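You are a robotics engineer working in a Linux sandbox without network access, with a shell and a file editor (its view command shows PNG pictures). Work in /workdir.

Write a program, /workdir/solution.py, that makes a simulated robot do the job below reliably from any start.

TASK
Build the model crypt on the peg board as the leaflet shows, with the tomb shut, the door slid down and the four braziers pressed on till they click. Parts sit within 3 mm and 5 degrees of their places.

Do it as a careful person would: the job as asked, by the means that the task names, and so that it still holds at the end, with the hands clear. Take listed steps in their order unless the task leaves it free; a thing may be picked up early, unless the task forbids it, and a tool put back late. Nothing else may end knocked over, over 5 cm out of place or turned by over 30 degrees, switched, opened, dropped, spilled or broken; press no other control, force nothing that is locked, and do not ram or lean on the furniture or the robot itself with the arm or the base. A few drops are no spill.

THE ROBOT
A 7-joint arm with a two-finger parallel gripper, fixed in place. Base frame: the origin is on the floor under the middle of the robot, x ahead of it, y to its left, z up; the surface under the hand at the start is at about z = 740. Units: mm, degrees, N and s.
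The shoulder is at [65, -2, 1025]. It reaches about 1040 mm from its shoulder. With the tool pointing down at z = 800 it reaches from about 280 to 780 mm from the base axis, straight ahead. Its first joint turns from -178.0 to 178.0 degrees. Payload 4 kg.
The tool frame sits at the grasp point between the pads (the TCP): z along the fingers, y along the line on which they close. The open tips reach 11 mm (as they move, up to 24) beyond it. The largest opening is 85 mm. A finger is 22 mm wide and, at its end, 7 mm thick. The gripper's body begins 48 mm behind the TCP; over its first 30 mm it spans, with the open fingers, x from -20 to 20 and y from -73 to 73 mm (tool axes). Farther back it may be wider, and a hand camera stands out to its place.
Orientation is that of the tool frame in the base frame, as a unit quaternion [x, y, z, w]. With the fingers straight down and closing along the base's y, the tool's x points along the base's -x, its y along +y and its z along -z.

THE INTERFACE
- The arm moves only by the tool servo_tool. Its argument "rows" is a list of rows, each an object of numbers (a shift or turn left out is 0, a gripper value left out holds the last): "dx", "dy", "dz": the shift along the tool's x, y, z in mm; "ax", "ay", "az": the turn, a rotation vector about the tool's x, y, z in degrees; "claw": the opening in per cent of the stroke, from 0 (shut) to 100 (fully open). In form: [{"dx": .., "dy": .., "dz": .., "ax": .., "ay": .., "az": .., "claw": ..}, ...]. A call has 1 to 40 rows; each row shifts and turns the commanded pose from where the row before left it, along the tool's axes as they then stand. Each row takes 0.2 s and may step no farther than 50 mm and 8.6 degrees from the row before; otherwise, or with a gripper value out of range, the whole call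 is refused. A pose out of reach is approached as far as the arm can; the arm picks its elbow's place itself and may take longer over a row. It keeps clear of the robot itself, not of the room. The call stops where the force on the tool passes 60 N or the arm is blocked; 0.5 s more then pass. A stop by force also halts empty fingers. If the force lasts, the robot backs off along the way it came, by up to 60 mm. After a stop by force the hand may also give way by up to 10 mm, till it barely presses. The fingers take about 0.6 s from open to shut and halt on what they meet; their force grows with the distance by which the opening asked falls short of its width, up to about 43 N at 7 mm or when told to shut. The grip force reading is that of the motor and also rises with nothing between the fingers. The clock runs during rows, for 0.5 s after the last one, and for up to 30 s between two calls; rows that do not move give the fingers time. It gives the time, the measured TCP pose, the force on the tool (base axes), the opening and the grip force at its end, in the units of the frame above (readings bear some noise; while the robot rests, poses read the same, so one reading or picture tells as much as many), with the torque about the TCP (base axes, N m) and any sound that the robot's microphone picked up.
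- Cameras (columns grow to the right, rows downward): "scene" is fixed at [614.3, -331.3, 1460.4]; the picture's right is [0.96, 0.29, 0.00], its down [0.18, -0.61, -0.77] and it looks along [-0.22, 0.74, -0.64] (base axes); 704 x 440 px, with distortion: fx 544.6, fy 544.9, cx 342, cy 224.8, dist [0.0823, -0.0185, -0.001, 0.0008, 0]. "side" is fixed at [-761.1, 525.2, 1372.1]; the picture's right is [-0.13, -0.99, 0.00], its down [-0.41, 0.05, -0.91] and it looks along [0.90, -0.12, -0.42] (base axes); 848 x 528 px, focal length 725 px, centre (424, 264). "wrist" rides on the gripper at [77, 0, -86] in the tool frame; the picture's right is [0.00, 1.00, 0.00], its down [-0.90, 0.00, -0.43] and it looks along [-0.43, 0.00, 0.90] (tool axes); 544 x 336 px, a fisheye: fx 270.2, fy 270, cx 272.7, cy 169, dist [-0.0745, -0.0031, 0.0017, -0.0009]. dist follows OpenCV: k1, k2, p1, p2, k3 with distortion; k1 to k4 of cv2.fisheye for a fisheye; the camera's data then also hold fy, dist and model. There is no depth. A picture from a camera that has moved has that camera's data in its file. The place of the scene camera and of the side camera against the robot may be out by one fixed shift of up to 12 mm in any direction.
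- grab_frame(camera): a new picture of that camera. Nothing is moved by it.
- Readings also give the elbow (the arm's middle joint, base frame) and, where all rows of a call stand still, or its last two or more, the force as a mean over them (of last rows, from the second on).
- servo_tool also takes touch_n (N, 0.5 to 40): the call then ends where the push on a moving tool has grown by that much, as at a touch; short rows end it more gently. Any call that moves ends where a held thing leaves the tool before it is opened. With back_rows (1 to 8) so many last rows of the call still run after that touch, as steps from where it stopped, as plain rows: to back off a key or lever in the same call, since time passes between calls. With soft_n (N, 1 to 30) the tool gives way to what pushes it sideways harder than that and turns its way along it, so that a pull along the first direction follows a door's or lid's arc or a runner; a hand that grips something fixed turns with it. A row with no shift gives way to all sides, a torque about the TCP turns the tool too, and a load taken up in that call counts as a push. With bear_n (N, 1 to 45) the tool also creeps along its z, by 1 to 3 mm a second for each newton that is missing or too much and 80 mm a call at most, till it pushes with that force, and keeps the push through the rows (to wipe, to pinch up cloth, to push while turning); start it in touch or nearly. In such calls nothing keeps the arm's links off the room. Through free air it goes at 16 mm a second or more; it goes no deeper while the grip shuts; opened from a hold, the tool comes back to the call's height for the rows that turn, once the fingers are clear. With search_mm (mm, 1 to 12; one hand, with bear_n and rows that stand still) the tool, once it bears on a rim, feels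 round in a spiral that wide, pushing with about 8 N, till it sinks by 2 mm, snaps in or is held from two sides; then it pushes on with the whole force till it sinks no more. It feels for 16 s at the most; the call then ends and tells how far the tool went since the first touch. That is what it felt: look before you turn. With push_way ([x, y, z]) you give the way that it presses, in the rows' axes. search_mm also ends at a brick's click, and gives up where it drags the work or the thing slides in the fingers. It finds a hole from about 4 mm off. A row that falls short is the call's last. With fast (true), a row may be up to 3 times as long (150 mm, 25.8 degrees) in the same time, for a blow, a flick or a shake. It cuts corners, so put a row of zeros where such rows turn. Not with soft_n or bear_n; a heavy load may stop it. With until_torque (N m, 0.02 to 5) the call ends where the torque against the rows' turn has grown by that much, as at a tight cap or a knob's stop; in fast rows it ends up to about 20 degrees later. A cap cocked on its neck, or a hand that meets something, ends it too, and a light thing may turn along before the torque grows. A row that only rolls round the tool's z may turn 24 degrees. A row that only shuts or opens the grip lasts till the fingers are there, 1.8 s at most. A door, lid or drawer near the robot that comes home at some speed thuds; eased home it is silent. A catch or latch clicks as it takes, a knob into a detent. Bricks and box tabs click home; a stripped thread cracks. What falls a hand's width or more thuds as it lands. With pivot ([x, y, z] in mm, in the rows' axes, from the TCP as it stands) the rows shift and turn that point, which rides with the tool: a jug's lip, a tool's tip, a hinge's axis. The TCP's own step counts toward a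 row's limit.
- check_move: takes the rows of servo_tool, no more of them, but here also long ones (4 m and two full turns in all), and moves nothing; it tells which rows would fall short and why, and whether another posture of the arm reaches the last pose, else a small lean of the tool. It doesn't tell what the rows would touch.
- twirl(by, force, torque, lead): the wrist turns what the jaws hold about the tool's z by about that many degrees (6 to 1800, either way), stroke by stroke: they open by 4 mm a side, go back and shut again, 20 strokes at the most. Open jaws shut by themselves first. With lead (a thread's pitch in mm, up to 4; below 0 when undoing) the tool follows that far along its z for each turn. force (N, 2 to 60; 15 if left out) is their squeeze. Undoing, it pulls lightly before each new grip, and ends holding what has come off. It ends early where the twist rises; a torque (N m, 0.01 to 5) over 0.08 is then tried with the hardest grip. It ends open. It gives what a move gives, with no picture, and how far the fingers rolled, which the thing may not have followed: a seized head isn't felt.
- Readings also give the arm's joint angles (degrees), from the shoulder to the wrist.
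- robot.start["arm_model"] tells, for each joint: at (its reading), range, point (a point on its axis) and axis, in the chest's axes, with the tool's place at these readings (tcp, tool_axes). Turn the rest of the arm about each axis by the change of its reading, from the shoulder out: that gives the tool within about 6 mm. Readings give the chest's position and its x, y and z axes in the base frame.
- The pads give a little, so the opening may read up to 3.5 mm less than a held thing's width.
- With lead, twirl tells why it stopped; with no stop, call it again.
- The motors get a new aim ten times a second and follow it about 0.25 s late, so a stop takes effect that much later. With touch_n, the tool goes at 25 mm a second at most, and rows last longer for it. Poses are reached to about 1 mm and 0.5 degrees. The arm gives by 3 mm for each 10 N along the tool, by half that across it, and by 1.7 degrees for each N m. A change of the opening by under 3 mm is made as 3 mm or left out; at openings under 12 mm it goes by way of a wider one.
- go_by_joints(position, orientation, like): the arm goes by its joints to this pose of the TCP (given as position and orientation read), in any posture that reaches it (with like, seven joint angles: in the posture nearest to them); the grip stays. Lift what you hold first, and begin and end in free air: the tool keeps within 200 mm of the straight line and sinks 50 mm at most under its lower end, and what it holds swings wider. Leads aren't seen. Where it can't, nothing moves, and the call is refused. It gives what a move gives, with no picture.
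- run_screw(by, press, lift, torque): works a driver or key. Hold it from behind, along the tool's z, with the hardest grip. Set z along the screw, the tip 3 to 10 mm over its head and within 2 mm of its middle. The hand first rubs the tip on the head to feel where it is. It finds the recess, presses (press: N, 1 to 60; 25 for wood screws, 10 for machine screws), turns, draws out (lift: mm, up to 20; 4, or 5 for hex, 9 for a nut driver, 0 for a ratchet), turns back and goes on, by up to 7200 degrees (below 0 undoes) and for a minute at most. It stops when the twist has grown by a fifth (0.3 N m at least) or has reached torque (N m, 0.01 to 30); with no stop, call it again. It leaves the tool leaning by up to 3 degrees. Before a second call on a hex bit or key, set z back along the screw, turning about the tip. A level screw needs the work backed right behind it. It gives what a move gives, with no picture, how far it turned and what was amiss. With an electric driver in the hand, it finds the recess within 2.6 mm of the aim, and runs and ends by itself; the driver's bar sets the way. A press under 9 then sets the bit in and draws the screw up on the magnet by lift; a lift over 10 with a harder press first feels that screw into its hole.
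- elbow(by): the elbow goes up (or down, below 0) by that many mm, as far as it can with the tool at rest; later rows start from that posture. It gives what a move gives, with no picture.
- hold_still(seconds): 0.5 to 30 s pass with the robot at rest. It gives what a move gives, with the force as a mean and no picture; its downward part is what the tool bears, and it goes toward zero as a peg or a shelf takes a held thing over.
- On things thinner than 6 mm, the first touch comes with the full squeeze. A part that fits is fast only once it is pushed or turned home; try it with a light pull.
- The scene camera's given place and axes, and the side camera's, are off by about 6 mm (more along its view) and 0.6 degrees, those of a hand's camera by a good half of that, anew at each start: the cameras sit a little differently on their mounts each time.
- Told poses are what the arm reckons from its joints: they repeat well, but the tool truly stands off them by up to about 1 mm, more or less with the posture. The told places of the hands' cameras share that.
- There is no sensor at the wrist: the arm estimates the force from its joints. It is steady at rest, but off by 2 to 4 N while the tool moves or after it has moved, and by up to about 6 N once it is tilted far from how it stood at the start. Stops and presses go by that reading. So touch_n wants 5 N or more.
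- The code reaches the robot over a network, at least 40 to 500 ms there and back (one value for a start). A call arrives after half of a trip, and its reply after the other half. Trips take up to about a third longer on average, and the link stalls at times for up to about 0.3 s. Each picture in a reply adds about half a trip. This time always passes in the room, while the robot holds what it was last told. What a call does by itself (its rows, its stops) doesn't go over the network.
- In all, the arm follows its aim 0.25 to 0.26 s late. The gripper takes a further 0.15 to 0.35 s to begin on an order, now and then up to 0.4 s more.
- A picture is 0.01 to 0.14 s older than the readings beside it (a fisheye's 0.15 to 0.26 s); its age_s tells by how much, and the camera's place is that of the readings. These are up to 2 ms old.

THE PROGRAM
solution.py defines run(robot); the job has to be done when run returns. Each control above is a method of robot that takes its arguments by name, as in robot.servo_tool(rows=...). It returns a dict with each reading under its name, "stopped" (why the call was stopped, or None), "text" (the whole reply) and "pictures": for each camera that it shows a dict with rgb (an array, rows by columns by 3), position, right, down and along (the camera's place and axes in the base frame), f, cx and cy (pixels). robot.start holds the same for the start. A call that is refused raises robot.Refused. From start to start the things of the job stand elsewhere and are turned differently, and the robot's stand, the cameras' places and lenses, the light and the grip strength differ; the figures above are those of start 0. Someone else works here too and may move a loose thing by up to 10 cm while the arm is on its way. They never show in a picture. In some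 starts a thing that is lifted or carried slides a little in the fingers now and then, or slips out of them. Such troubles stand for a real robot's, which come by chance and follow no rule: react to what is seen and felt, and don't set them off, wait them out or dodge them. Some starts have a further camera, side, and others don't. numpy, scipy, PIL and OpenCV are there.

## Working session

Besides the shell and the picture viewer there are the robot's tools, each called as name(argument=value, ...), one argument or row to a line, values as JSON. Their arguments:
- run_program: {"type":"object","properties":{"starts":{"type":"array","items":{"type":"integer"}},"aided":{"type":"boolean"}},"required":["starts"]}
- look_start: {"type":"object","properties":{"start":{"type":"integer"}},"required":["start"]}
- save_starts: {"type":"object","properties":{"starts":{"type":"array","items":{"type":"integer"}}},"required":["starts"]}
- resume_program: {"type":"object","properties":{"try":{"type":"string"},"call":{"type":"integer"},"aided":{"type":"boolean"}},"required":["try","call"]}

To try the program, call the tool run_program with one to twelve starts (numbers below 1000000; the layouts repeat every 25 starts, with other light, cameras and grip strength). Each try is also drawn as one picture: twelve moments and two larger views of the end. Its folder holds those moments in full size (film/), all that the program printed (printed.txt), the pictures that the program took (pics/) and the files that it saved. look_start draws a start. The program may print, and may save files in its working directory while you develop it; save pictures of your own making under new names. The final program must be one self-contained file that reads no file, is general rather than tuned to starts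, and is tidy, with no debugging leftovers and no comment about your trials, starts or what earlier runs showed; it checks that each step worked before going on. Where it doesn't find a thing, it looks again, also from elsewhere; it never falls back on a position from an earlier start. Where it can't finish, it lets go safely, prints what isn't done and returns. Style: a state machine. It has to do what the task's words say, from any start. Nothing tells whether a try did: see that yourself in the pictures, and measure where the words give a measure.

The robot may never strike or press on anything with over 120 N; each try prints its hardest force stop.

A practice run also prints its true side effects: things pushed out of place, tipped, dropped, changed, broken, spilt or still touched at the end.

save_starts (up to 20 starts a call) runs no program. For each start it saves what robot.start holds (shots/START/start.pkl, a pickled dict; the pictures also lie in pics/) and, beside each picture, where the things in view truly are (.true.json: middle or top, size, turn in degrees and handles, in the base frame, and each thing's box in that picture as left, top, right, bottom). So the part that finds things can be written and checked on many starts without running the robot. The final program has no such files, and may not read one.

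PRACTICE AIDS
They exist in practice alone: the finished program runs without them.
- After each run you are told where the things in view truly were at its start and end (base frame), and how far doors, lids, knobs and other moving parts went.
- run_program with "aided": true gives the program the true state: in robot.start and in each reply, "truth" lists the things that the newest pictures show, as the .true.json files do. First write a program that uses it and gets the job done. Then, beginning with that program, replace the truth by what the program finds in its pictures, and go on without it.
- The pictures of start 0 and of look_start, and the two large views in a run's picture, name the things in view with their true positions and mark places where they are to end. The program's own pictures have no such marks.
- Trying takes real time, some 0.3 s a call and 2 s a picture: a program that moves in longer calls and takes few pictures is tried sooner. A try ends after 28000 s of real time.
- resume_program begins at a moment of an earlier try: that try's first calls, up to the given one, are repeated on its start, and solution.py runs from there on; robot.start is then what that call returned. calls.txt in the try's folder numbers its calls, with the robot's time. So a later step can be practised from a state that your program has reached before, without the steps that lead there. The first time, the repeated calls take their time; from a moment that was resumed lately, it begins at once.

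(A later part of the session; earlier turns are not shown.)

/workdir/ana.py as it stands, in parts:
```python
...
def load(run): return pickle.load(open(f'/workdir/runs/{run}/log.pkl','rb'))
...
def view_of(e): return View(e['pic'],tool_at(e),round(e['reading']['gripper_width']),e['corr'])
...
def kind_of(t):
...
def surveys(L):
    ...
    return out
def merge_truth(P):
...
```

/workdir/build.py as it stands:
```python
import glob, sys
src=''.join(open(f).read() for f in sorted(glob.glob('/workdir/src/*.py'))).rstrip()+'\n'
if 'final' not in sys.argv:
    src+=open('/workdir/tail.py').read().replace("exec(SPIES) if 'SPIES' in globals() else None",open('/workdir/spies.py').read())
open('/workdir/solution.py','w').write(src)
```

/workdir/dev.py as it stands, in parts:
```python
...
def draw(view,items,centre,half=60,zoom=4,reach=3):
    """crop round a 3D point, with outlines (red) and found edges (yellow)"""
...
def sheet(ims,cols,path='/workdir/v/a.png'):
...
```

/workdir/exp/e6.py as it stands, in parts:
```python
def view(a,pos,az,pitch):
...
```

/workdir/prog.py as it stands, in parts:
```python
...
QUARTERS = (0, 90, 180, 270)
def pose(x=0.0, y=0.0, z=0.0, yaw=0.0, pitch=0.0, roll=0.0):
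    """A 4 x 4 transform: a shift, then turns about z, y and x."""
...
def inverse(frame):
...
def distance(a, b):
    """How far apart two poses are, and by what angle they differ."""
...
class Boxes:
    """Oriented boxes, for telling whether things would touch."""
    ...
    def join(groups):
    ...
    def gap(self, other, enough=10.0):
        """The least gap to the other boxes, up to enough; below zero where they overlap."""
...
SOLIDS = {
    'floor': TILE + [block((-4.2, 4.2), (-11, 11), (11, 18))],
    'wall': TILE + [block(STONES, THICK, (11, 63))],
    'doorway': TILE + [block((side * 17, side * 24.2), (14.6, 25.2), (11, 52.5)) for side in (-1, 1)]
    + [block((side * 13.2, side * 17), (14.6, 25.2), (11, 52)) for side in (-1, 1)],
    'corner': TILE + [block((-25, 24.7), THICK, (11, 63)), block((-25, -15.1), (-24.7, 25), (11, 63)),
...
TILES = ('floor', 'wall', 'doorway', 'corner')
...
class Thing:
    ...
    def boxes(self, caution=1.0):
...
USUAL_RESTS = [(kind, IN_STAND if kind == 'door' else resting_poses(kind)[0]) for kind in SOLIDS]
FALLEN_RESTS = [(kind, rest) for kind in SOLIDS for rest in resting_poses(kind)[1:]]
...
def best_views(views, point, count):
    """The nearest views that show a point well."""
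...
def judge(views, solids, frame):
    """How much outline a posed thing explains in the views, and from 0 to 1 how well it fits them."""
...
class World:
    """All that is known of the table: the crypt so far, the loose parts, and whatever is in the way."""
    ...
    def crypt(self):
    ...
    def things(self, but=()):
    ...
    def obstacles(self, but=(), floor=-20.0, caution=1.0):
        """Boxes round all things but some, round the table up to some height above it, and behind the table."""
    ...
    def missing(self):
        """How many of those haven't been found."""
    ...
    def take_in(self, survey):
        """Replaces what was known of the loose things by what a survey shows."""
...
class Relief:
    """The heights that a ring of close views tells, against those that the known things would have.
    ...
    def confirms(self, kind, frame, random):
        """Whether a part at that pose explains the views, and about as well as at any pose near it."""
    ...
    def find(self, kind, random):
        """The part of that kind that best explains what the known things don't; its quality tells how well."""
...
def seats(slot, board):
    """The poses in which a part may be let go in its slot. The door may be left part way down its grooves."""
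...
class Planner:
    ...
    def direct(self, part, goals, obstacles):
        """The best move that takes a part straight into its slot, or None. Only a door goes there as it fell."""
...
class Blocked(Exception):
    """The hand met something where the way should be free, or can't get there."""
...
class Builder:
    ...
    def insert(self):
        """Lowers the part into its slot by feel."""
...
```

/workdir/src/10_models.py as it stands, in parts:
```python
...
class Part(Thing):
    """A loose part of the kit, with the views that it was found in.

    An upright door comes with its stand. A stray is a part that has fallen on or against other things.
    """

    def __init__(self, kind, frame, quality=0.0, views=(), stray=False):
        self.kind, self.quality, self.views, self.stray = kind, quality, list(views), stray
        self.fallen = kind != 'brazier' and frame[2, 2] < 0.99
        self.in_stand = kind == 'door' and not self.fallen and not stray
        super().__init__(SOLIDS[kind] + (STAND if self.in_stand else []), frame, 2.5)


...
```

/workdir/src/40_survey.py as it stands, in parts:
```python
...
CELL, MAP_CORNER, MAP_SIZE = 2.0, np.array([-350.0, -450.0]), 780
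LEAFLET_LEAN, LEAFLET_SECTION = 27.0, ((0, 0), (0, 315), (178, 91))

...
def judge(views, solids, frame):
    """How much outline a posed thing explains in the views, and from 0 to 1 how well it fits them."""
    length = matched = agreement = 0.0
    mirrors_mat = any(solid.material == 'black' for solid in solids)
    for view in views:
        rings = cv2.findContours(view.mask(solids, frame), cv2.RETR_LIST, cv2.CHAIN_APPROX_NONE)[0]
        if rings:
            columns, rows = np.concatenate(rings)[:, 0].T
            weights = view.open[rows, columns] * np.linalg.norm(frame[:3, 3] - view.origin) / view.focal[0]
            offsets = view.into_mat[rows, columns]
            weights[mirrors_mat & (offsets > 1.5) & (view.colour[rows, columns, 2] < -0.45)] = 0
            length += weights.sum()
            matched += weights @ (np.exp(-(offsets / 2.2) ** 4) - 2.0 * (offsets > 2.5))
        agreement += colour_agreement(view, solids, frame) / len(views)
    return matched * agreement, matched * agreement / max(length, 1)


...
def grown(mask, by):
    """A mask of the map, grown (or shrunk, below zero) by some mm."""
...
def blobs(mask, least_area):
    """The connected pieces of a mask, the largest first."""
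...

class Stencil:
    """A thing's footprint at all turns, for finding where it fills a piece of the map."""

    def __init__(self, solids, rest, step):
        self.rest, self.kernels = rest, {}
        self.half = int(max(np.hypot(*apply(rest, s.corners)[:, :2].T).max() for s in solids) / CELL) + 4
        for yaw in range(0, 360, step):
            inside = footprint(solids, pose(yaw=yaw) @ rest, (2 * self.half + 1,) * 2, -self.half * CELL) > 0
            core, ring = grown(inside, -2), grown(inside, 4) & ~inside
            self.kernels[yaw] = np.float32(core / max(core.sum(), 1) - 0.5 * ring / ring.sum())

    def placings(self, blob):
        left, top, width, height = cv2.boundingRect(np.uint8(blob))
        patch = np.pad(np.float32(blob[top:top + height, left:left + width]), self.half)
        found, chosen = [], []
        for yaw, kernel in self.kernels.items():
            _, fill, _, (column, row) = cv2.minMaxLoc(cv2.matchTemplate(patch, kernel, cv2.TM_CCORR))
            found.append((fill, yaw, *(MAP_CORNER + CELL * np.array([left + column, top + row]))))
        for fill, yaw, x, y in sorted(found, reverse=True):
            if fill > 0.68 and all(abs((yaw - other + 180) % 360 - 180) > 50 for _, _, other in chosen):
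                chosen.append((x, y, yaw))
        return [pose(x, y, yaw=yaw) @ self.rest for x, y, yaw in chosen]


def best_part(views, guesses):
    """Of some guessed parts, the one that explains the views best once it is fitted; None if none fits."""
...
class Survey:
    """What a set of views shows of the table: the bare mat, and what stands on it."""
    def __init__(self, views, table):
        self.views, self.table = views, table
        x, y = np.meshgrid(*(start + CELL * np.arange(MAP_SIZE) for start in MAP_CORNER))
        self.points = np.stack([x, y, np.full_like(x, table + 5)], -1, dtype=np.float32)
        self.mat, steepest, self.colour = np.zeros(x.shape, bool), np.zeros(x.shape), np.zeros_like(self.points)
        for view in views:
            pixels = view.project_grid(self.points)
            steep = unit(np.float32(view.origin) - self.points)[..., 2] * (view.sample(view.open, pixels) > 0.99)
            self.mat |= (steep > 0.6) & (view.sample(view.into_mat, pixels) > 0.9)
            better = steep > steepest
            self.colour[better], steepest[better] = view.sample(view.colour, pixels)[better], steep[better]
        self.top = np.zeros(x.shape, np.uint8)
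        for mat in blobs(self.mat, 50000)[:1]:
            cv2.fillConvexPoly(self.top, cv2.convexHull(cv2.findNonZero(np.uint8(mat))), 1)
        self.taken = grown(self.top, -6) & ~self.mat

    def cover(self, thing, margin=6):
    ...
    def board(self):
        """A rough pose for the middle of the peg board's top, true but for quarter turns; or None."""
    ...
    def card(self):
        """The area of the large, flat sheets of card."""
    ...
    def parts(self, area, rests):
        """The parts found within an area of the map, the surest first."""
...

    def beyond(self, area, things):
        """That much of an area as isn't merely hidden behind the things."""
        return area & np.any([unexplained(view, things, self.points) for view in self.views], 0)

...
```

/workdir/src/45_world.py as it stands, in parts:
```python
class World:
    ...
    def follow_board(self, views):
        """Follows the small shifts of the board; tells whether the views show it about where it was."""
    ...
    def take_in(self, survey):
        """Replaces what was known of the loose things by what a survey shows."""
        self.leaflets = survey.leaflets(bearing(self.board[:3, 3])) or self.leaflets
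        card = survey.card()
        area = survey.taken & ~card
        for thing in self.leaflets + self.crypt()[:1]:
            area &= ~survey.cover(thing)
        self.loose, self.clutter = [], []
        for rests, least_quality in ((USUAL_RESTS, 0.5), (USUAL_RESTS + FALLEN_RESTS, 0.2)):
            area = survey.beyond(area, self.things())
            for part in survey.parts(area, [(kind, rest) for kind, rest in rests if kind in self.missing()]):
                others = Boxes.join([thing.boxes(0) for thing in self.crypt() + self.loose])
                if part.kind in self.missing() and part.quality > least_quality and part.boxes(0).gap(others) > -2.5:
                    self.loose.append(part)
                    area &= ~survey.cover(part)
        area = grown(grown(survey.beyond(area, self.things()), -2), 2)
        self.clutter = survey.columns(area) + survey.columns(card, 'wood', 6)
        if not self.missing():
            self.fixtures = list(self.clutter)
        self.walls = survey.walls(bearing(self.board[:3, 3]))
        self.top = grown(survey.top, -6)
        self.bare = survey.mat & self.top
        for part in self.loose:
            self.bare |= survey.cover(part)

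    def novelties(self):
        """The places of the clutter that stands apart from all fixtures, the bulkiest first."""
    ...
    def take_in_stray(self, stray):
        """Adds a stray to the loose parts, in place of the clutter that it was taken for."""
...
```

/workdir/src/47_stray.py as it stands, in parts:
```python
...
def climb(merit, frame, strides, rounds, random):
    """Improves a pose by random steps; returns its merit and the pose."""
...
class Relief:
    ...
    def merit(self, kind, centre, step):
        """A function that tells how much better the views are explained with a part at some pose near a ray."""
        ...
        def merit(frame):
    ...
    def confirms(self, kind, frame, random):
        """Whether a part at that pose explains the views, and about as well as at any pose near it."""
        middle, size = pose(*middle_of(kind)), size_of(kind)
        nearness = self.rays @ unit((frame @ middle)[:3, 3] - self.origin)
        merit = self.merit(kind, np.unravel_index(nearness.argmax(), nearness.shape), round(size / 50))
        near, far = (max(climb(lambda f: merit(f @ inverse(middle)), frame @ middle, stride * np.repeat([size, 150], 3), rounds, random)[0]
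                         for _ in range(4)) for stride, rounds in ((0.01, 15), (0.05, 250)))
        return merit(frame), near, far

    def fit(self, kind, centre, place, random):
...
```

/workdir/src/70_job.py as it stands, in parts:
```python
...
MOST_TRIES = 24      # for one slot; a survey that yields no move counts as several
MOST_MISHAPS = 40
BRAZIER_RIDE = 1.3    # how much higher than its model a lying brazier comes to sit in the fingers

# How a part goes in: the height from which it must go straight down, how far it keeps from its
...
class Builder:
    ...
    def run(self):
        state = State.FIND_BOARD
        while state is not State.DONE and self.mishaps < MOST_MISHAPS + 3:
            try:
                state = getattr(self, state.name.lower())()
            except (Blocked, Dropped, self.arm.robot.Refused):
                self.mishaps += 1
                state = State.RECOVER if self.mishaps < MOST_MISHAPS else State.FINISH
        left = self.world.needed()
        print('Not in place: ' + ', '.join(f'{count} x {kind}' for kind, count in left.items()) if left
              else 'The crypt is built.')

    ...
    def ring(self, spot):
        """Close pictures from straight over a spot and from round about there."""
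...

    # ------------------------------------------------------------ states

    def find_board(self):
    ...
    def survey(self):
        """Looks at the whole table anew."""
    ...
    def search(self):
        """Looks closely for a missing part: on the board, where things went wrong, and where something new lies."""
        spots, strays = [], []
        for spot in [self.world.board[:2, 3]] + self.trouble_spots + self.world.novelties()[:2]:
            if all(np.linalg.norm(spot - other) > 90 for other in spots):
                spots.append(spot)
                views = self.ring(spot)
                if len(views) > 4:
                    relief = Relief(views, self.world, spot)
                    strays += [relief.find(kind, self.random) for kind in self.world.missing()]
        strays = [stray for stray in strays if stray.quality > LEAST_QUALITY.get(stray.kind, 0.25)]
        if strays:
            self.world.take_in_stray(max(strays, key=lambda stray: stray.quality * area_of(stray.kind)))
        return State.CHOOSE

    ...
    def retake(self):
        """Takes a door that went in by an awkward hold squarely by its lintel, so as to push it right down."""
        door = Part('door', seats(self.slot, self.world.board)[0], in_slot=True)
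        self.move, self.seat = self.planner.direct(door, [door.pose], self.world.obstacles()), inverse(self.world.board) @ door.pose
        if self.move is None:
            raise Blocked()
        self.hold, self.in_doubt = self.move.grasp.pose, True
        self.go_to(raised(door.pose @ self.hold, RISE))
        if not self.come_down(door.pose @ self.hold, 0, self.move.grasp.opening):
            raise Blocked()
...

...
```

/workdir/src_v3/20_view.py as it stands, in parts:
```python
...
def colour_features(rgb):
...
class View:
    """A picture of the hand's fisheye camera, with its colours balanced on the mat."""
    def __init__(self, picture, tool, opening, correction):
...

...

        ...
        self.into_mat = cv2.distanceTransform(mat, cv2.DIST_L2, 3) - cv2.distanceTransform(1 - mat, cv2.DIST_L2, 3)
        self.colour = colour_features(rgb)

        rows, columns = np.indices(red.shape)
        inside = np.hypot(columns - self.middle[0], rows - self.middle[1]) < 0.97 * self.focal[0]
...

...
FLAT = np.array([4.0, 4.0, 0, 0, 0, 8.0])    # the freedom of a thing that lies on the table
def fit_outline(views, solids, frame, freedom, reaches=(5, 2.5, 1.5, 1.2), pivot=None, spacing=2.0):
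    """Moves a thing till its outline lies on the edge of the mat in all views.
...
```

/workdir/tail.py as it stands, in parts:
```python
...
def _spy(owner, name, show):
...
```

```bash
cd /workdir && head -40 runs/021_start9/log.txt | cut -c1-200; cat > /tmp/g3.py <<'E'
import sys; sys.path.insert(0,'/workdir')
from ana import *
P=pickle.load(open('/workdir/sv/9_64.pkl','rb')); e=P[0]; V=[view_of(x) for x in P]; T=merge_truth(P)
ims=[]
for x in T:
    if kind_of(x) in('floor','doorway'):
        print(x); c=np.array(x['centre'])
        for v in best_views(V,c,4):
            F=pose(c[0],c[1],740,x['yaw']); ims.append(draw(v,[(SOLIDS['doorway'],F)] if kind_of(x)=='doorway' else [],c,70,3))
        if kind_of(x)=='doorway':
            W=best_views(V,c,6)
            for k in TILES: print(k,[np.round(judge(W,SOLIDS[k],F@pose(yaw=y)),2) for y in QUARTERS])
sheet(ims,4)
E
python /tmp/g3.py
```

```text
      ~ take_in lid:0.60:1.00 corner:0.59:1.00 wall:0.57:1.00 corner:0.56:1.00 brazier:0.55:0.10 door:0.55:1.00 wall:0.51:1.00 brazier:0.51:0.10 brazier:0.51:0.10 brazier:0.46:0.10 doorway:0.29:1.00
38 t64 find_board -> CHOOSE (45.3s) j3 37 board [528.49 388.43 754.13] -52.65 loose 16 missing {}
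38 t64 choose -> APPROACH (0.3s) j3 37 0 floor direct cost 4.8 w 50.8 tilt 0 at [602. 146. 749.]
40 t98 approach -> GRIP (1.1s) j3 15 
45 t112 grip -> CARRY (0.1s) j3 16 
!!! FALL thing floor [151. -27. 111.]
      47   F [-1. -2.  1.] w 85.2  thud
      48   F [-1. -2.  1.] w 85.2  thud
49 t121 recover -> CHOOSE (0.0s) j3 32 
49 t121 choose -> INSPECT (0.0s) j3 32 0 floor direct cost 4.8 w 50.8 tilt 0 at [602. 146. 749.]
61 t143 inspect -> SURVEY (1.1s) j3 32 
      ~ take_in wall:0.57:1.00 brazier:0.52:0.10 brazier:0.51:0.10 brazier:0.51:0.10 wall:0.50:1.00 floor:0.47:1.00
88 t184 survey -> SEARCH (44.8s) j3 31 board [528.57 388.66 754.13] -52.67 loose 14 missing {'doorway': 1, 'brazier': 1}
      ~ find doorway q 0.09 at [529. 249. 773.] board [111. -84.  19.] up [ 0.89  0.17 -0.42]
      ~ find brazier q 0.84 at [513. 271. 762.] board [ 84. -84.   8.] up [-0.91  0.   -0.41]
      ~ find doorway q 1.06 at [537. 280. 757.] board [ 92. -59.   3.] up [-0.    0.68 -0.74]
      ~ find brazier q 1.29 at [535. 258. 755.] board [107. -74.   1.] up [-0.9   0.    0.44]
124 t285 search -> CHOOSE (146.2s) j3 20 
124 t285 choose -> APPROACH (5.3s) j3 20 0 doorway STAGE cost 4.8 w 50.8 tilt 8 at [537. 280. 757.]
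125 t319 approach -> GRIP (0.1s) j3 51 
131 t332 grip -> CARRY (0.1s) j3 52 
133 t336 carry -> SET_DOWN (0.2s) j3 22 
      135 {'touch_n'}  F [ 0. -2.  3.] w 51.2 r 10: touch 
137 t349 set_down -> CHOOSE (0.0s) j3 20 
137 t349 choose -> INSPECT (0.0s) j3 20 0 doorway STAGE cost 4.8 w 50.8 tilt 8 at [537. 280. 757.]
149 t370 inspect -> SURVEY (1.2s) j3 42 
      ~ take_in corner:0.60:1.00 wall:0.59:1.00 wall:0.58:1.00 brazier:0.51:0.10 brazier:0.50:0.10 brazier:0.49:0.10 floor:0.46:1.00
176 t413 survey -> SEARCH (45.6s) j3 29 board [528.47 388.67 754.13] -52.67 loose 14 missing {'doorway': 1, 'brazier': 1}
      ~ find doorway q 0.01 at [654. 254. 776.] board [183.  18.  22.] up [-0.85  0.05 -0.52]
      ~ find brazier q 0.33 at [484. 336. 762.] board [ 15. -67.   8.] up [-0.81  0.   -0.59]
      ~ find doorway q 0.82 at [576. 141. 759.] board [ 226. -112.    4.] up [-0.    0.71 -0.7 ]
      ~ find brazier q 1.27 at [557. 162. 749.] board [ 197. -115.   -5.] up [-1.    0.    0.02]
      ~ find doorway q 0.43 at [572. 163. 767.] board [ 206. -102.   13.] up [0.05 0.06 1.  ]
      ~ find brazier q 1.45 at [559. 165. 752.] board [ 196. -111.   -2.] up [-0.96  0.    0.27]
226 t558 search -> CHOOSE (217.6s) j3 18 
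226 t558 choose -> APPROACH (2.6s) j3 18 0 doorway STAGE cost 1.2 w 50 tilt 0 at [576. 141. 759.]
227 t592 approach -> GRIP (0.1s) j3 41 
235 t612 grip -> SURVEY (0.0s) j3 41 
      ~ take_in corner:0.59:1.00 wall:0.57:1.00 brazier:0.53:0.10 brazier:0.51:0.10 brazier:0.51:0.10 wall:0.50:1.00 floor:0.45:1.00
262 t653 survey -> SEARCH (54.5s) j3 18 board [528.54 388.77 754.13] -52.64 loose 14 missing {'doorway': 1, 'brazier': 1}
{'name': 'pegged floor tile', 'centre': [541.0, 261.0, 753.0], 'size': [51.0, 51.0, 18.0], 'yaw': -156.0, 'tilt': 163, 'foot_top_z': [736.0, 770.0]}
{'name': 'grooved doorway tile', 'centre': [668.0, 87.0, 766.0], 'size': [51.0, 51.0, 53.0], 'yaw': -145.0, 'tilt': 0, 'foot_top_z': [740.0, 793.0]}
floor [array([497.11,   0.46]), array([500.76,   0.46]), array([499.95,   0.46]), array([497.12,   0.46])]
wall [array([404.4 ,   0.29]), array([318.21,   0.23]), array([288.42,   0.23]), array([357.73,   0.28])]
doorway [array([473.3 ,   0.32]), array([383.48,   0.27]), array([367.58,   0.3 ]), array([450.25,   0.35])]
corner [array([285.96,   0.2 ]), array([244.02,   0.17]), array([227.34,   0.16]), array([292.15,   0.21])]
```

View /workdir/v/a.png

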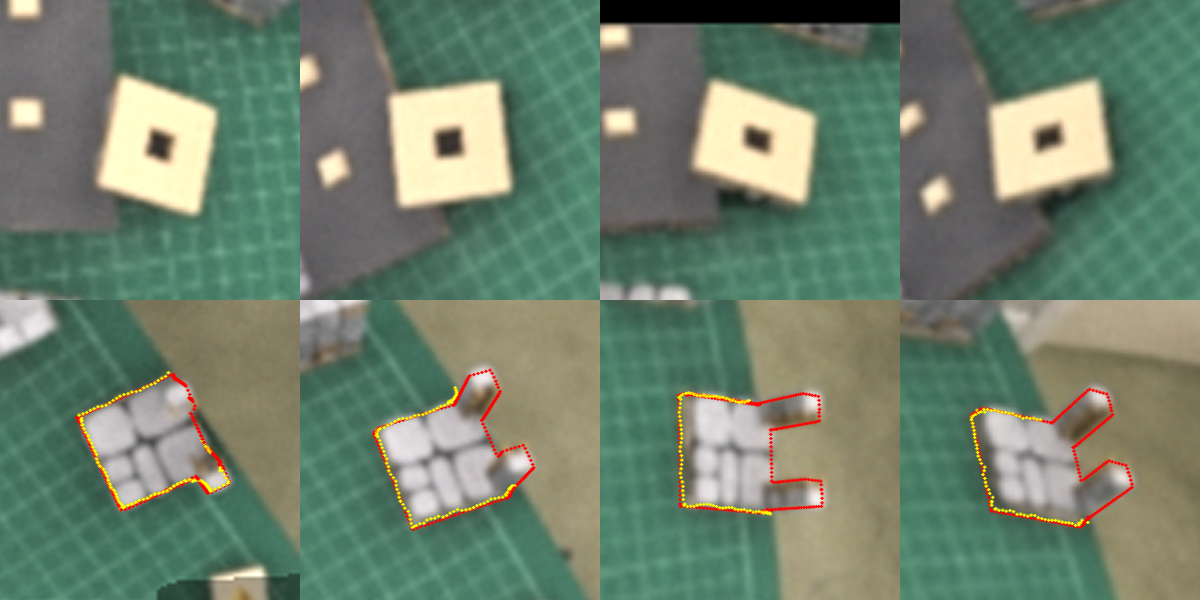

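```bash
cd /workdir && python - <<'E'
import re
def sub(path,a,b,n=1):
    s=open(path).read(); assert s.count(a)>=1,(path,a); open(path,'w').write(s.replace(a,b,n))
sub('src/20_view.py',"""        self.colour = colour_features(rgb)
""","""        self.colour = colour_features(rgb)
        self.before_mat = grown(hull_of(blobs(mat, 4000) or [mat]), -6)
""")
sub('src/40_survey.py',"""            offsets = view.into_mat[rows, columns]
""","""            offsets = view.into_mat[rows, columns]
            weights[~view.before_mat[rows, columns] & (offsets < -2.2)] *= 0.25
""")
sub('src/40_survey.py','''class Stencil:''','''def hull_of(masks):
    """The mask of the convex hull round some masks."""
    image = np.uint8(np.any(masks, 0))
    return cv2.fillConvexPoly(image, cv2.convexHull(cv2.findNonZero(image)), 1) if image.any() else image


class Stencil:''')
sub('src/40_survey.py',"""        self.top = np.zeros(x.shape, np.uint8)
        for mat in blobs(self.mat, 50000)[:1]:
            cv2.fillConvexPoly(self.top, cv2.convexHull(cv2.findNonZero(np.uint8(mat))), 1)
""","""        self.top = hull_of(blobs(self.mat, 50000)[:1] or [self.mat])
""")
E
cat > /tmp/d5.py <<'E'
import sys; sys.path.insert(0,'/workdir')
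from ana import *
D=pickle.load(open('/workdir/surveys.pkl','rb')); names=list(D)[int(sys.argv[1])::2]
for name in names:
    d=D[name]; V=[View(c,T,w,d['corr']) for c,T,w in d['raw']]
    W=World(d['board'][2,3]-14); W.board=d['board']; S=Survey(V,W.table); t=time.time(); W.take_in(S); t=time.time()-t; o=[]
    for p in W.loose:
        k,Q=min(d['truth'],key=lambda t:np.linalg.norm(t[1][:2,3]-p.pose[:2,3])); dd,a=distance(Q,p.pose)
        if k in('tomb','lid','door'): a=min(a,180-a)
        if not(k==p.kind and dd<3.5 and a<10) and not(p.kind=='brazier' and dd>30): o.append(f'{p.kind}{p.quality:.2f}({k} {dd:.0f} {a:.0f})')
    low=[f'{p.kind[:5]}{p.quality:.2f}' for p in W.loose if p.quality<0.45 or p.kind=='door']
    area=S.taken&~S.card()
    for th in W.leaflets+W.crypt()+W.loose: area&=~S.cover(th)
    area=S.beyond(area,W.leaflets+W.crypt()+W.loose)
    fp=S.parts(area,USUAL_RESTS+FALLEN_RESTS)
    print(name,'t%.0f'%t,dict(W.missing()) or '','wrong'*bool(o),*o,'low',*low,'| false',*[f'{p.kind[:5]}{p.quality:.2f}' for p in fp],flush=True)
E
python -c "import dev"; time (python /tmp/d5.py 0 > /tmp/o0 2>&1 & sleep 2; python /tmp/d5.py 1 > /tmp/o1 2>&1; wait); cat /tmp/o0 /tmp/o1 | sort -V
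```

```text
Still running in the background as job /tmp/bash_jobs.1000/579d0ec05053 (pid 23981).
```

```bash
cd /workdir && python - <<'E'
def sub(path,a,b,n=1):
    s=open(path).read(); assert s.count(a)>=1,(path,a); open(path,'w').write(s.replace(a,b,n))
sub('src/10_models.py','''    An upright door comes with its stand. A stray is a part that has fallen on or against other things.
    """

    def __init__(self, kind, frame, quality=0.0, views=(), stray=False):''','''    An upright door comes with its stand, unless it is in its slot. A stray has fallen on or against other things.
    """

    def __init__(self, kind, frame, quality=0.0, views=(), stray=False, in_slot=False):''')
sub('src/10_models.py',"self.in_stand = kind == 'door' and not self.fallen and not stray","self.in_stand = kind == 'door' and not (self.fallen or stray or in_slot)")
sub('src/70_job.py','''        door = Part('door', seats(self.slot, self.world.board)[0], in_slot=True)
        self.move, self.seat = self.planner.direct(door, [door.pose], self.world.obstacles()), inverse(self.world.board) @ door.pose
        if self.move is None:
            raise Blocked()
        self.hold, self.in_doubt = self.move.grasp.pose, True
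''','''        door = Part('door', seats(self.slot, self.world.board)[0], in_slot=True)
        self.seat, self.in_doubt = inverse(self.world.board) @ door.pose, True
        self.move = self.planner.direct(door, [door.pose], self.world.obstacles())
        if self.move is None:
            raise Blocked()
        self.hold = self.move.grasp.pose
''')
sub('src/47_stray.py','''        near, far = (max(climb(lambda f: merit(f @ inverse(middle)), frame @ middle, stride * np.repeat([size, 150], 3), rounds, random)[0]
                         for _ in range(4)) for stride, rounds in ((0.01, 15), (0.05, 250)))
        return merit(frame), near, far
''','''        strides = 0.05 * np.repeat([size, 150], 3)
        best = max(climb(lambda f: merit(f @ inverse(middle)), frame @ middle, strides, 250, random)[0]
                   for _ in range(4))
        return merit(frame) > max(0.2, 0.68 * best)
''')
E
cat /tmp/o0 /tmp/o1 | sort -V
```

```text
011_1 t25   low door0.67 brazi0.44 | false
011_2 t44   low door0.64 brazi0.42 doorw0.42 brazi0.41 | false door0.21
011_3 t33  wrong brazier0.43(brazier 4 1) low door0.64 brazi0.43 brazi0.39 brazi0.36 | false
011_5 t27   low door0.65 brazi0.38 | false
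011_8 t25   low door0.66 brazi0.35 | false door0.21
011_11 t25   low door0.66 brazi0.45 brazi0.42 brazi0.38 | false
011_20 t26   low door0.63 brazi0.45 | false
011_21 t37   low door0.67 brazi0.44 brazi0.40 | false brazi0.30 brazi0.22 door0.21
013_start0 t27  wrong brazier0.44(brazier 4 2) low door0.62 brazi0.44 brazi0.43 | false
014_start1 t31   low door0.66 brazi0.42 brazi0.41 | false
014_start3 t26   low door0.64 brazi0.44 | false
014_start4 t20   low door0.68 brazi0.41 | false
014_start6 t24   low door0.63 brazi0.44 | false
014_start7 t24   low door0.60 brazi0.33 | false
014_start8 t28   low door0.68 brazi0.40 | false door0.21
014_start9 t31  wrong brazier0.48(brazier 4 3) low door0.54 brazi0.44 doorw0.43 | false floor0.20
014_start10 t27   low door0.64 brazi0.43 brazi0.39 | false door0.23 lid0.20
017_start12 t34   low door0.66 brazi0.43 | false
017_start13 t37   low door0.67 lid0.43 | false
```

```bash
cd /workdir; cat /tmp/o0 /tmp/o1 | sort -V | tail -7
```

```text
018_start5 t26   low door0.66 brazi0.45 | false
018_start11 t30   low door0.63 brazi0.40 | false
018_start20 t21   low door0.66 brazi0.44 | false
018_start21 t29   low door0.68 brazi0.44 brazi0.42 | false door0.20
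018_start22 t24   low door0.66 | false door0.22
018_start23 t24   low door0.66 | false door0.22
018_start24 t25   low door0.65 | false door0.20
```

```bash
cd /workdir && python - <<'E'
def sub(path,a,b,n=1):
    s=open(path).read(); assert s.count(a)>=1,(path,a); open(path,'w').write(s.replace(a,b,n))
sub('src/45_world.py','''        self.loose, self.clutter = [], []
        for rests, least_quality in ((USUAL_RESTS, 0.5), (USUAL_RESTS + FALLEN_RESTS, 0.2)):
            area = survey.beyond(area, self.things())
            for part in survey.parts(area, [(kind, rest) for kind, rest in rests if kind in self.missing()]):
                others = Boxes.join([thing.boxes(0) for thing in self.crypt() + self.loose])
                if part.kind in self.missing() and part.quality > least_quality and part.boxes(0).gap(others) > -2.5:
                    self.loose.append(part)
                    area &= ~survey.cover(part)
''','''        self.loose, self.clutter = survey.unmoved(self.loose if self.fixtures else []), []
        for part in self.loose:
            area &= ~survey.cover(part)
        for rests, least_quality in ((USUAL_RESTS, 0.5), (USUAL_RESTS + FALLEN_RESTS, 0.24)):
            area = survey.beyond(area, self.things())
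            for part in survey.parts(area, [(kind, rest) for kind, rest in rests if kind in self.missing()]):
                others = Boxes.join([thing.boxes(0) for thing in self.crypt() + self.loose])
                sure = part.quality > least_quality and not (part.in_stand and part.quality < EMPTY_STAND_QUALITY)
                if sure and part.kind in self.missing() and part.boxes(0).gap(others) > -2.5:
                    self.loose.append(part)
                    area &= ~survey.cover(part)
''')
sub('src/40_survey.py','''LEAFLET_LEAN,''','''EMPTY_STAND_QUALITY = 0.38    # up to this the bare stand fits the door in its stand
LEAFLET_LEAN,''')
sub('src/40_survey.py','''    def beyond(self, area, things):''','''    def unmoved(self, parts):
        """Those parts of an earlier survey that show as well as before at their places."""
        pairs = [(best_part(best_views(self.views, old.place, 6), [old]), old) for old in parts if old.views]
        return [new for new, old in pairs
                if new and new.quality > 0.8 * old.quality and distance(new.pose, old.pose)[0] < 3]

    def beyond(self, area, things):''')
sub('src/70_job.py','''        spots, strays = [], []
        for spot in [self.world.board[:2, 3]] + self.trouble_spots + self.world.novelties()[:2]:
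            if all(np.linalg.norm(spot - other) > 90 for other in spots):
                spots.append(spot)
                views = self.ring(spot)
                if len(views) > 4:
                    relief = Relief(views, self.world, spot)
                    strays += [relief.find(kind, self.random) for kind in self.world.missing()]
''','''        world, spots, strays = self.world, [], []
        for spot in [world.board[:2, 3]] + self.trouble_spots + world.novelties()[:2]:
            if world.missing() and all(np.linalg.norm(spot - other) > 90 for other in spots):
                spots.append(spot)
                views = self.ring(spot)
                if len(views) > 4 and len(spots) == 1:
                    self.reinstate(views)
                if len(views) > 4:
                    relief = Relief(views, world, spot)
                    strays += [relief.find(kind, self.random) for kind in world.missing()]
''')
sub('src/70_job.py','''            self.world.take_in_stray(max(''','''            world.take_in_stray(max(''')
sub('src/70_job.py','''    # ------------------------------------------------------------ states
''','''    def reinstate(self, views):
        """Counts struck-off parts as built again where close views show them in their slots after all."""
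        world = self.world
        world.follow_board(views)
        for slot, seat in world.placed.items():
            if slot not in world.built and slot.kind in world.missing():
                if Relief(views, world, world.board[:2, 3]).confirms(slot.kind, world.board @ seat, self.random):
                    world.built[slot] = seat

    # ------------------------------------------------------------ states
''')
E
(python /tmp/g2.py 0 > /tmp/o0 2>&1 & sleep 2; python /tmp/g2.py 1 > /tmp/o1 2>&1; wait); cat /tmp/o0 /tmp/o1 | sort -V | sed -E "s/'(brazier|wall|corner):0.[45][0-9]',? ?//g"
```

```text
1_88 t38 {'floor': 1} [] ['floor B[  9. -16.  12.] tilt9']
1_152 t31 {'floor': 1} [] ['floor B[ 11. -17.  12.] tilt8']
1_220 t28 {} [] []
1_264 t35 {} [] []
1_377 t19 {'wall': 1} [] ['wall B[-618.  -34.   14.] tilt90']
1_464 t18 {} [] []
1_608 t11 {} [] []
1_811 t15 {'doorway': 1, 'door': 1} [] ['doorway B[  0. -51.  26.] tilt0', 'door B[ 21. -40.  29.] tilt77']
1_1045 t15 {'door': 1} [] ['door B[ 27. -41.  13.] tilt75']
3_76 t29 {'floor': 1} [] ['floor B[ 20. -26.  12.] tilt8']
3_144 t27 {} [] []
3_191 t26 {} [] []
3_287 t18 {} ['wall:0.38 fallen90'] []
3_365 t20 {} ['wall:0.27 fallen90'] []
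3_563 t8 {'door': 1} [] ['door B[-591. -162.    9.] tilt77']
3_669 t10 {} ['door:0.48 fallen77', ] []
3_765 t13 {'corner': 1, 'door': 1} [] ['corner B[-64. -51.  41.] tilt10', 'door B[ -9. -71.  74.] tilt76']
3_870 t11 {'door': 1} [] ['door B[ -8. -70.  67.] tilt129']
3_916 t8 {'door': 1} [] ['door B[ -7. -71.  67.] tilt131']
3_1040 t11 {} ['door:0.28 fallen77'] []
8_63 t25 {'floor': 1} [] ['floor B[ -5. -13.  13.] tilt9']
8_90 t25 {'floor': 1} [] ['floor B[ -5. -13.  13.] tilt9']
9_64 t30 {'doorway': 1, 'brazier': 1} ['WRONG floor:0.60 tilt0 (doorway d17 tilt0)', ] ['doorway B[324. -72.  12.] tilt0', 'brazier B[ 621. -100. -745.] tilt84']
9_152 t26 {'doorway': 1, 'brazier': 1} ['WRONG floor:0.58 tilt0 (doorway d17 tilt0)', ] ['doorway B[324. -72.  12.] tilt0', 'brazier B[ 621. -100. -745.] tilt84']
9_238 t31 {'doorway': 1, 'brazier': 1} ['WRONG floor:0.58 tilt0 (doorway d17 tilt0)', ] ['doorway B[324. -72.  12.] tilt0', 'brazier B[ 621. -100. -745.] tilt84']
10_95 t29 {'lid': 1} [] ['lid B[38. -4.  8.] tilt163']
10_158 t29 {} ['lid:0.50 fallen90', ] []
21_79 t35 {'tomb': 1} [] ['tomb B[31. -5. 21.] tilt16']
21_147 t39 {} ['tomb:0.71 fallen90', ] []
```

```bash
cd /workdir && python - <<'E'
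def sub(path,a,b,n=1):
    s=open(path).read(); assert s.count(a)>=1,(path,a); open(path,'w').write(s.replace(a,b,n))
sub('src/20_view.py',"""        self.before_mat = grown(hull_of(blobs(mat, 4000) or [mat]), -6)
""","""        self.before_mat = grown(hull_of(blobs(mat, 4000) or [mat]), -6)
        self.contrast = np.linalg.norm(np.gradient(cv2.GaussianBlur(self.colour, (0, 0), 1), axis=(0, 1)), axis=(0, 3))
""")
sub('src/40_survey.py',"""            weights[~view.before_mat[rows, columns] & (offsets < -2.2)] *= 0.25
""","""            beyond_mat = ~view.before_mat[rows, columns] & (offsets < -2.2)
            weights[beyond_mat] *= 0.6
""")
sub('src/40_survey.py',"""            matched += weights @ (np.exp(-(offsets / 2.2) ** 4) - 2.0 * (offsets > 2.5))
""","""            matched += weights @ np.where(beyond_mat, np.clip(view.contrast[rows, columns] / 0.04 - 1, -0.5, 1),
                                          np.exp(-(offsets / 2.2) ** 4) - 2.0 * (offsets > 2.5))
""")
E
python /tmp/g3.py; cat > /tmp/g4.py <<'E'
import sys; sys.path.insert(0,'/workdir')
from ana import *
D=pickle.load(open('/workdir/surveys.pkl','rb'))
for name,d in D.items():
    V=[View(c,T,w,d['corr']) for c,T,w in d['raw']]; o=[]
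    for k,Q in d['truth']:
        if k in TILES:
            W=best_views(V,Q[:3,3]+[0,0,5],6); F=fit_outline(W[:3],SOLIDS[k],Q,FLAT,(5,3),spacing=3).pose
            s,q=judge(W,SOLIDS[k],F)
            other=max((judge(W,SOLIDS[j],F@pose(yaw=y))[0],j,y) for j in TILES for y in (QUARTERS if j!='floor' else [0]) if (j,y)!=(k,0) and (k,j)!=('floor','floor'))
            if other[0]>0.88*s or q<0.5: o.append(f'{k}:{q:.2f} {other[1]}{other[2]} {other[0]/s:.2f};')
    print(name,*o,flush=True)
E
python /tmp/g4.py
```

```text
{'name': 'pegged floor tile', 'centre': [541.0, 261.0, 753.0], 'size': [51.0, 51.0, 18.0], 'yaw': -156.0, 'tilt': 163, 'foot_top_z': [736.0, 770.0]}
{'name': 'grooved doorway tile', 'centre': [668.0, 87.0, 766.0], 'size': [51.0, 51.0, 53.0], 'yaw': -145.0, 'tilt': 0, 'foot_top_z': [740.0, 793.0]}
floor [array([609.92,   0.64]), array([613.74,   0.64]), array([614.54,   0.64]), array([611.24,   0.64])]
wall [array([461.73,   0.4 ]), array([422.18,   0.37]), array([352.33,   0.33]), array([462.94,   0.42])]
doorway [array([703.5 ,   0.58]), array([545.46,   0.46]), array([465.81,   0.43]), array([623.33,   0.56])]
corner [array([278.59,   0.24]), array([324.77,   0.28]), array([285.9 ,   0.24]), array([337.21,   0.29])]
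011_1 wall:0.63 doorway0 0.90; wall:0.57 doorway0 0.88;
011_2 doorway:0.43 doorway90 0.85; corner:0.59 wall90 0.92; corner:0.55 wall0 0.89; corner:0.50 wall90 0.83;
011_3 wall:0.57 doorway0 0.90; doorway:0.48 floor0 0.79; corner:0.64 wall0 0.94; corner:0.57 wall90 0.92;
011_5 corner:0.56 wall0 0.89;
011_8 wall:0.60 doorway0 0.90; corner:0.57 wall90 0.89; corner:0.60 wall0 0.98;
011_11
011_20 corner:0.60 wall90 0.92;
011_21 corner:0.49 wall90 0.89;
013_start0 wall:0.69 doorway0 0.88; wall:0.61 doorway0 0.91; corner:0.59 wall0 0.88;
014_start1
014_start10
014_start3 corner:0.64 wall0 0.91; corner:0.61 wall90 0.91;
014_start4
014_start6 floor:0.67 doorway270 0.91; doorway:0.50 floor0 0.81; corner:0.60 wall90 0.92;
014_start7 wall:0.72 corner0 0.94;
014_start8 wall:0.60 doorway0 0.88; corner:0.55 wall90 0.88; corner:0.59 wall0 0.98;
014_start9
017_start12 wall:0.67 doorway0 0.94; wall:0.54 doorway0 0.90; doorway:0.49 floor0 0.86;
017_start13 wall:0.62 corner270 0.93; corner:0.58 wall90 0.89;
017_start14 corner:0.59 wall0 0.89;
017_start15
017_start16 wall:0.53 doorway0 0.88;
017_start17 wall:0.57 doorway0 0.88; corner:0.61 wall90 0.89;
017_start18 corner:0.61 wall90 0.90;
017_start19
018_start11
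018_start2 doorway:0.50 doorway90 0.80; corner:0.60 wall90 0.91;
018_start20 corner:0.60 wall90 0.91;
018_start21 wall:0.63 doorway0 0.89;
018_start22 doorway:0.62 wall0 0.89; corner:0.67 wall0 0.88;
018_start23 corner:0.64 wall0 0.92;
018_start24
018_start5 corner:0.61 wall90 0.92; corner:0.63 wall90 0.90;
```

```bash
cd /workdir && python - <<'E'
def sub(path,a,b,n=1):
    s=open(path).read(); assert s.count(a)>=1,(path,a); open(path,'w').write(s.replace(a,b,n))
sub('src/70_job.py',"except (Blocked, Dropped, self.arm.robot.Refused):","except (Blocked, Dropped, self.arm.robot.Refused, *UNREADABLE):")
sub('src/70_job.py',"MOST_MISHAPS = 40\n","MOST_MISHAPS = 40\nUNREADABLE = (ArithmeticError, LookupError, ValueError, cv2.error)    # raised by pictures that show too little\n")
s=open('spies.py').read()+"_spy(Relief, 'confirms', lambda o, s, k, f, r: f'{k} {o}')\n"
open('spies.py','w').write(s)
E
python build.py && python -c "import solution"; rm -rf src_v4; cp -r src src_v4
```

```text
(no output)
```

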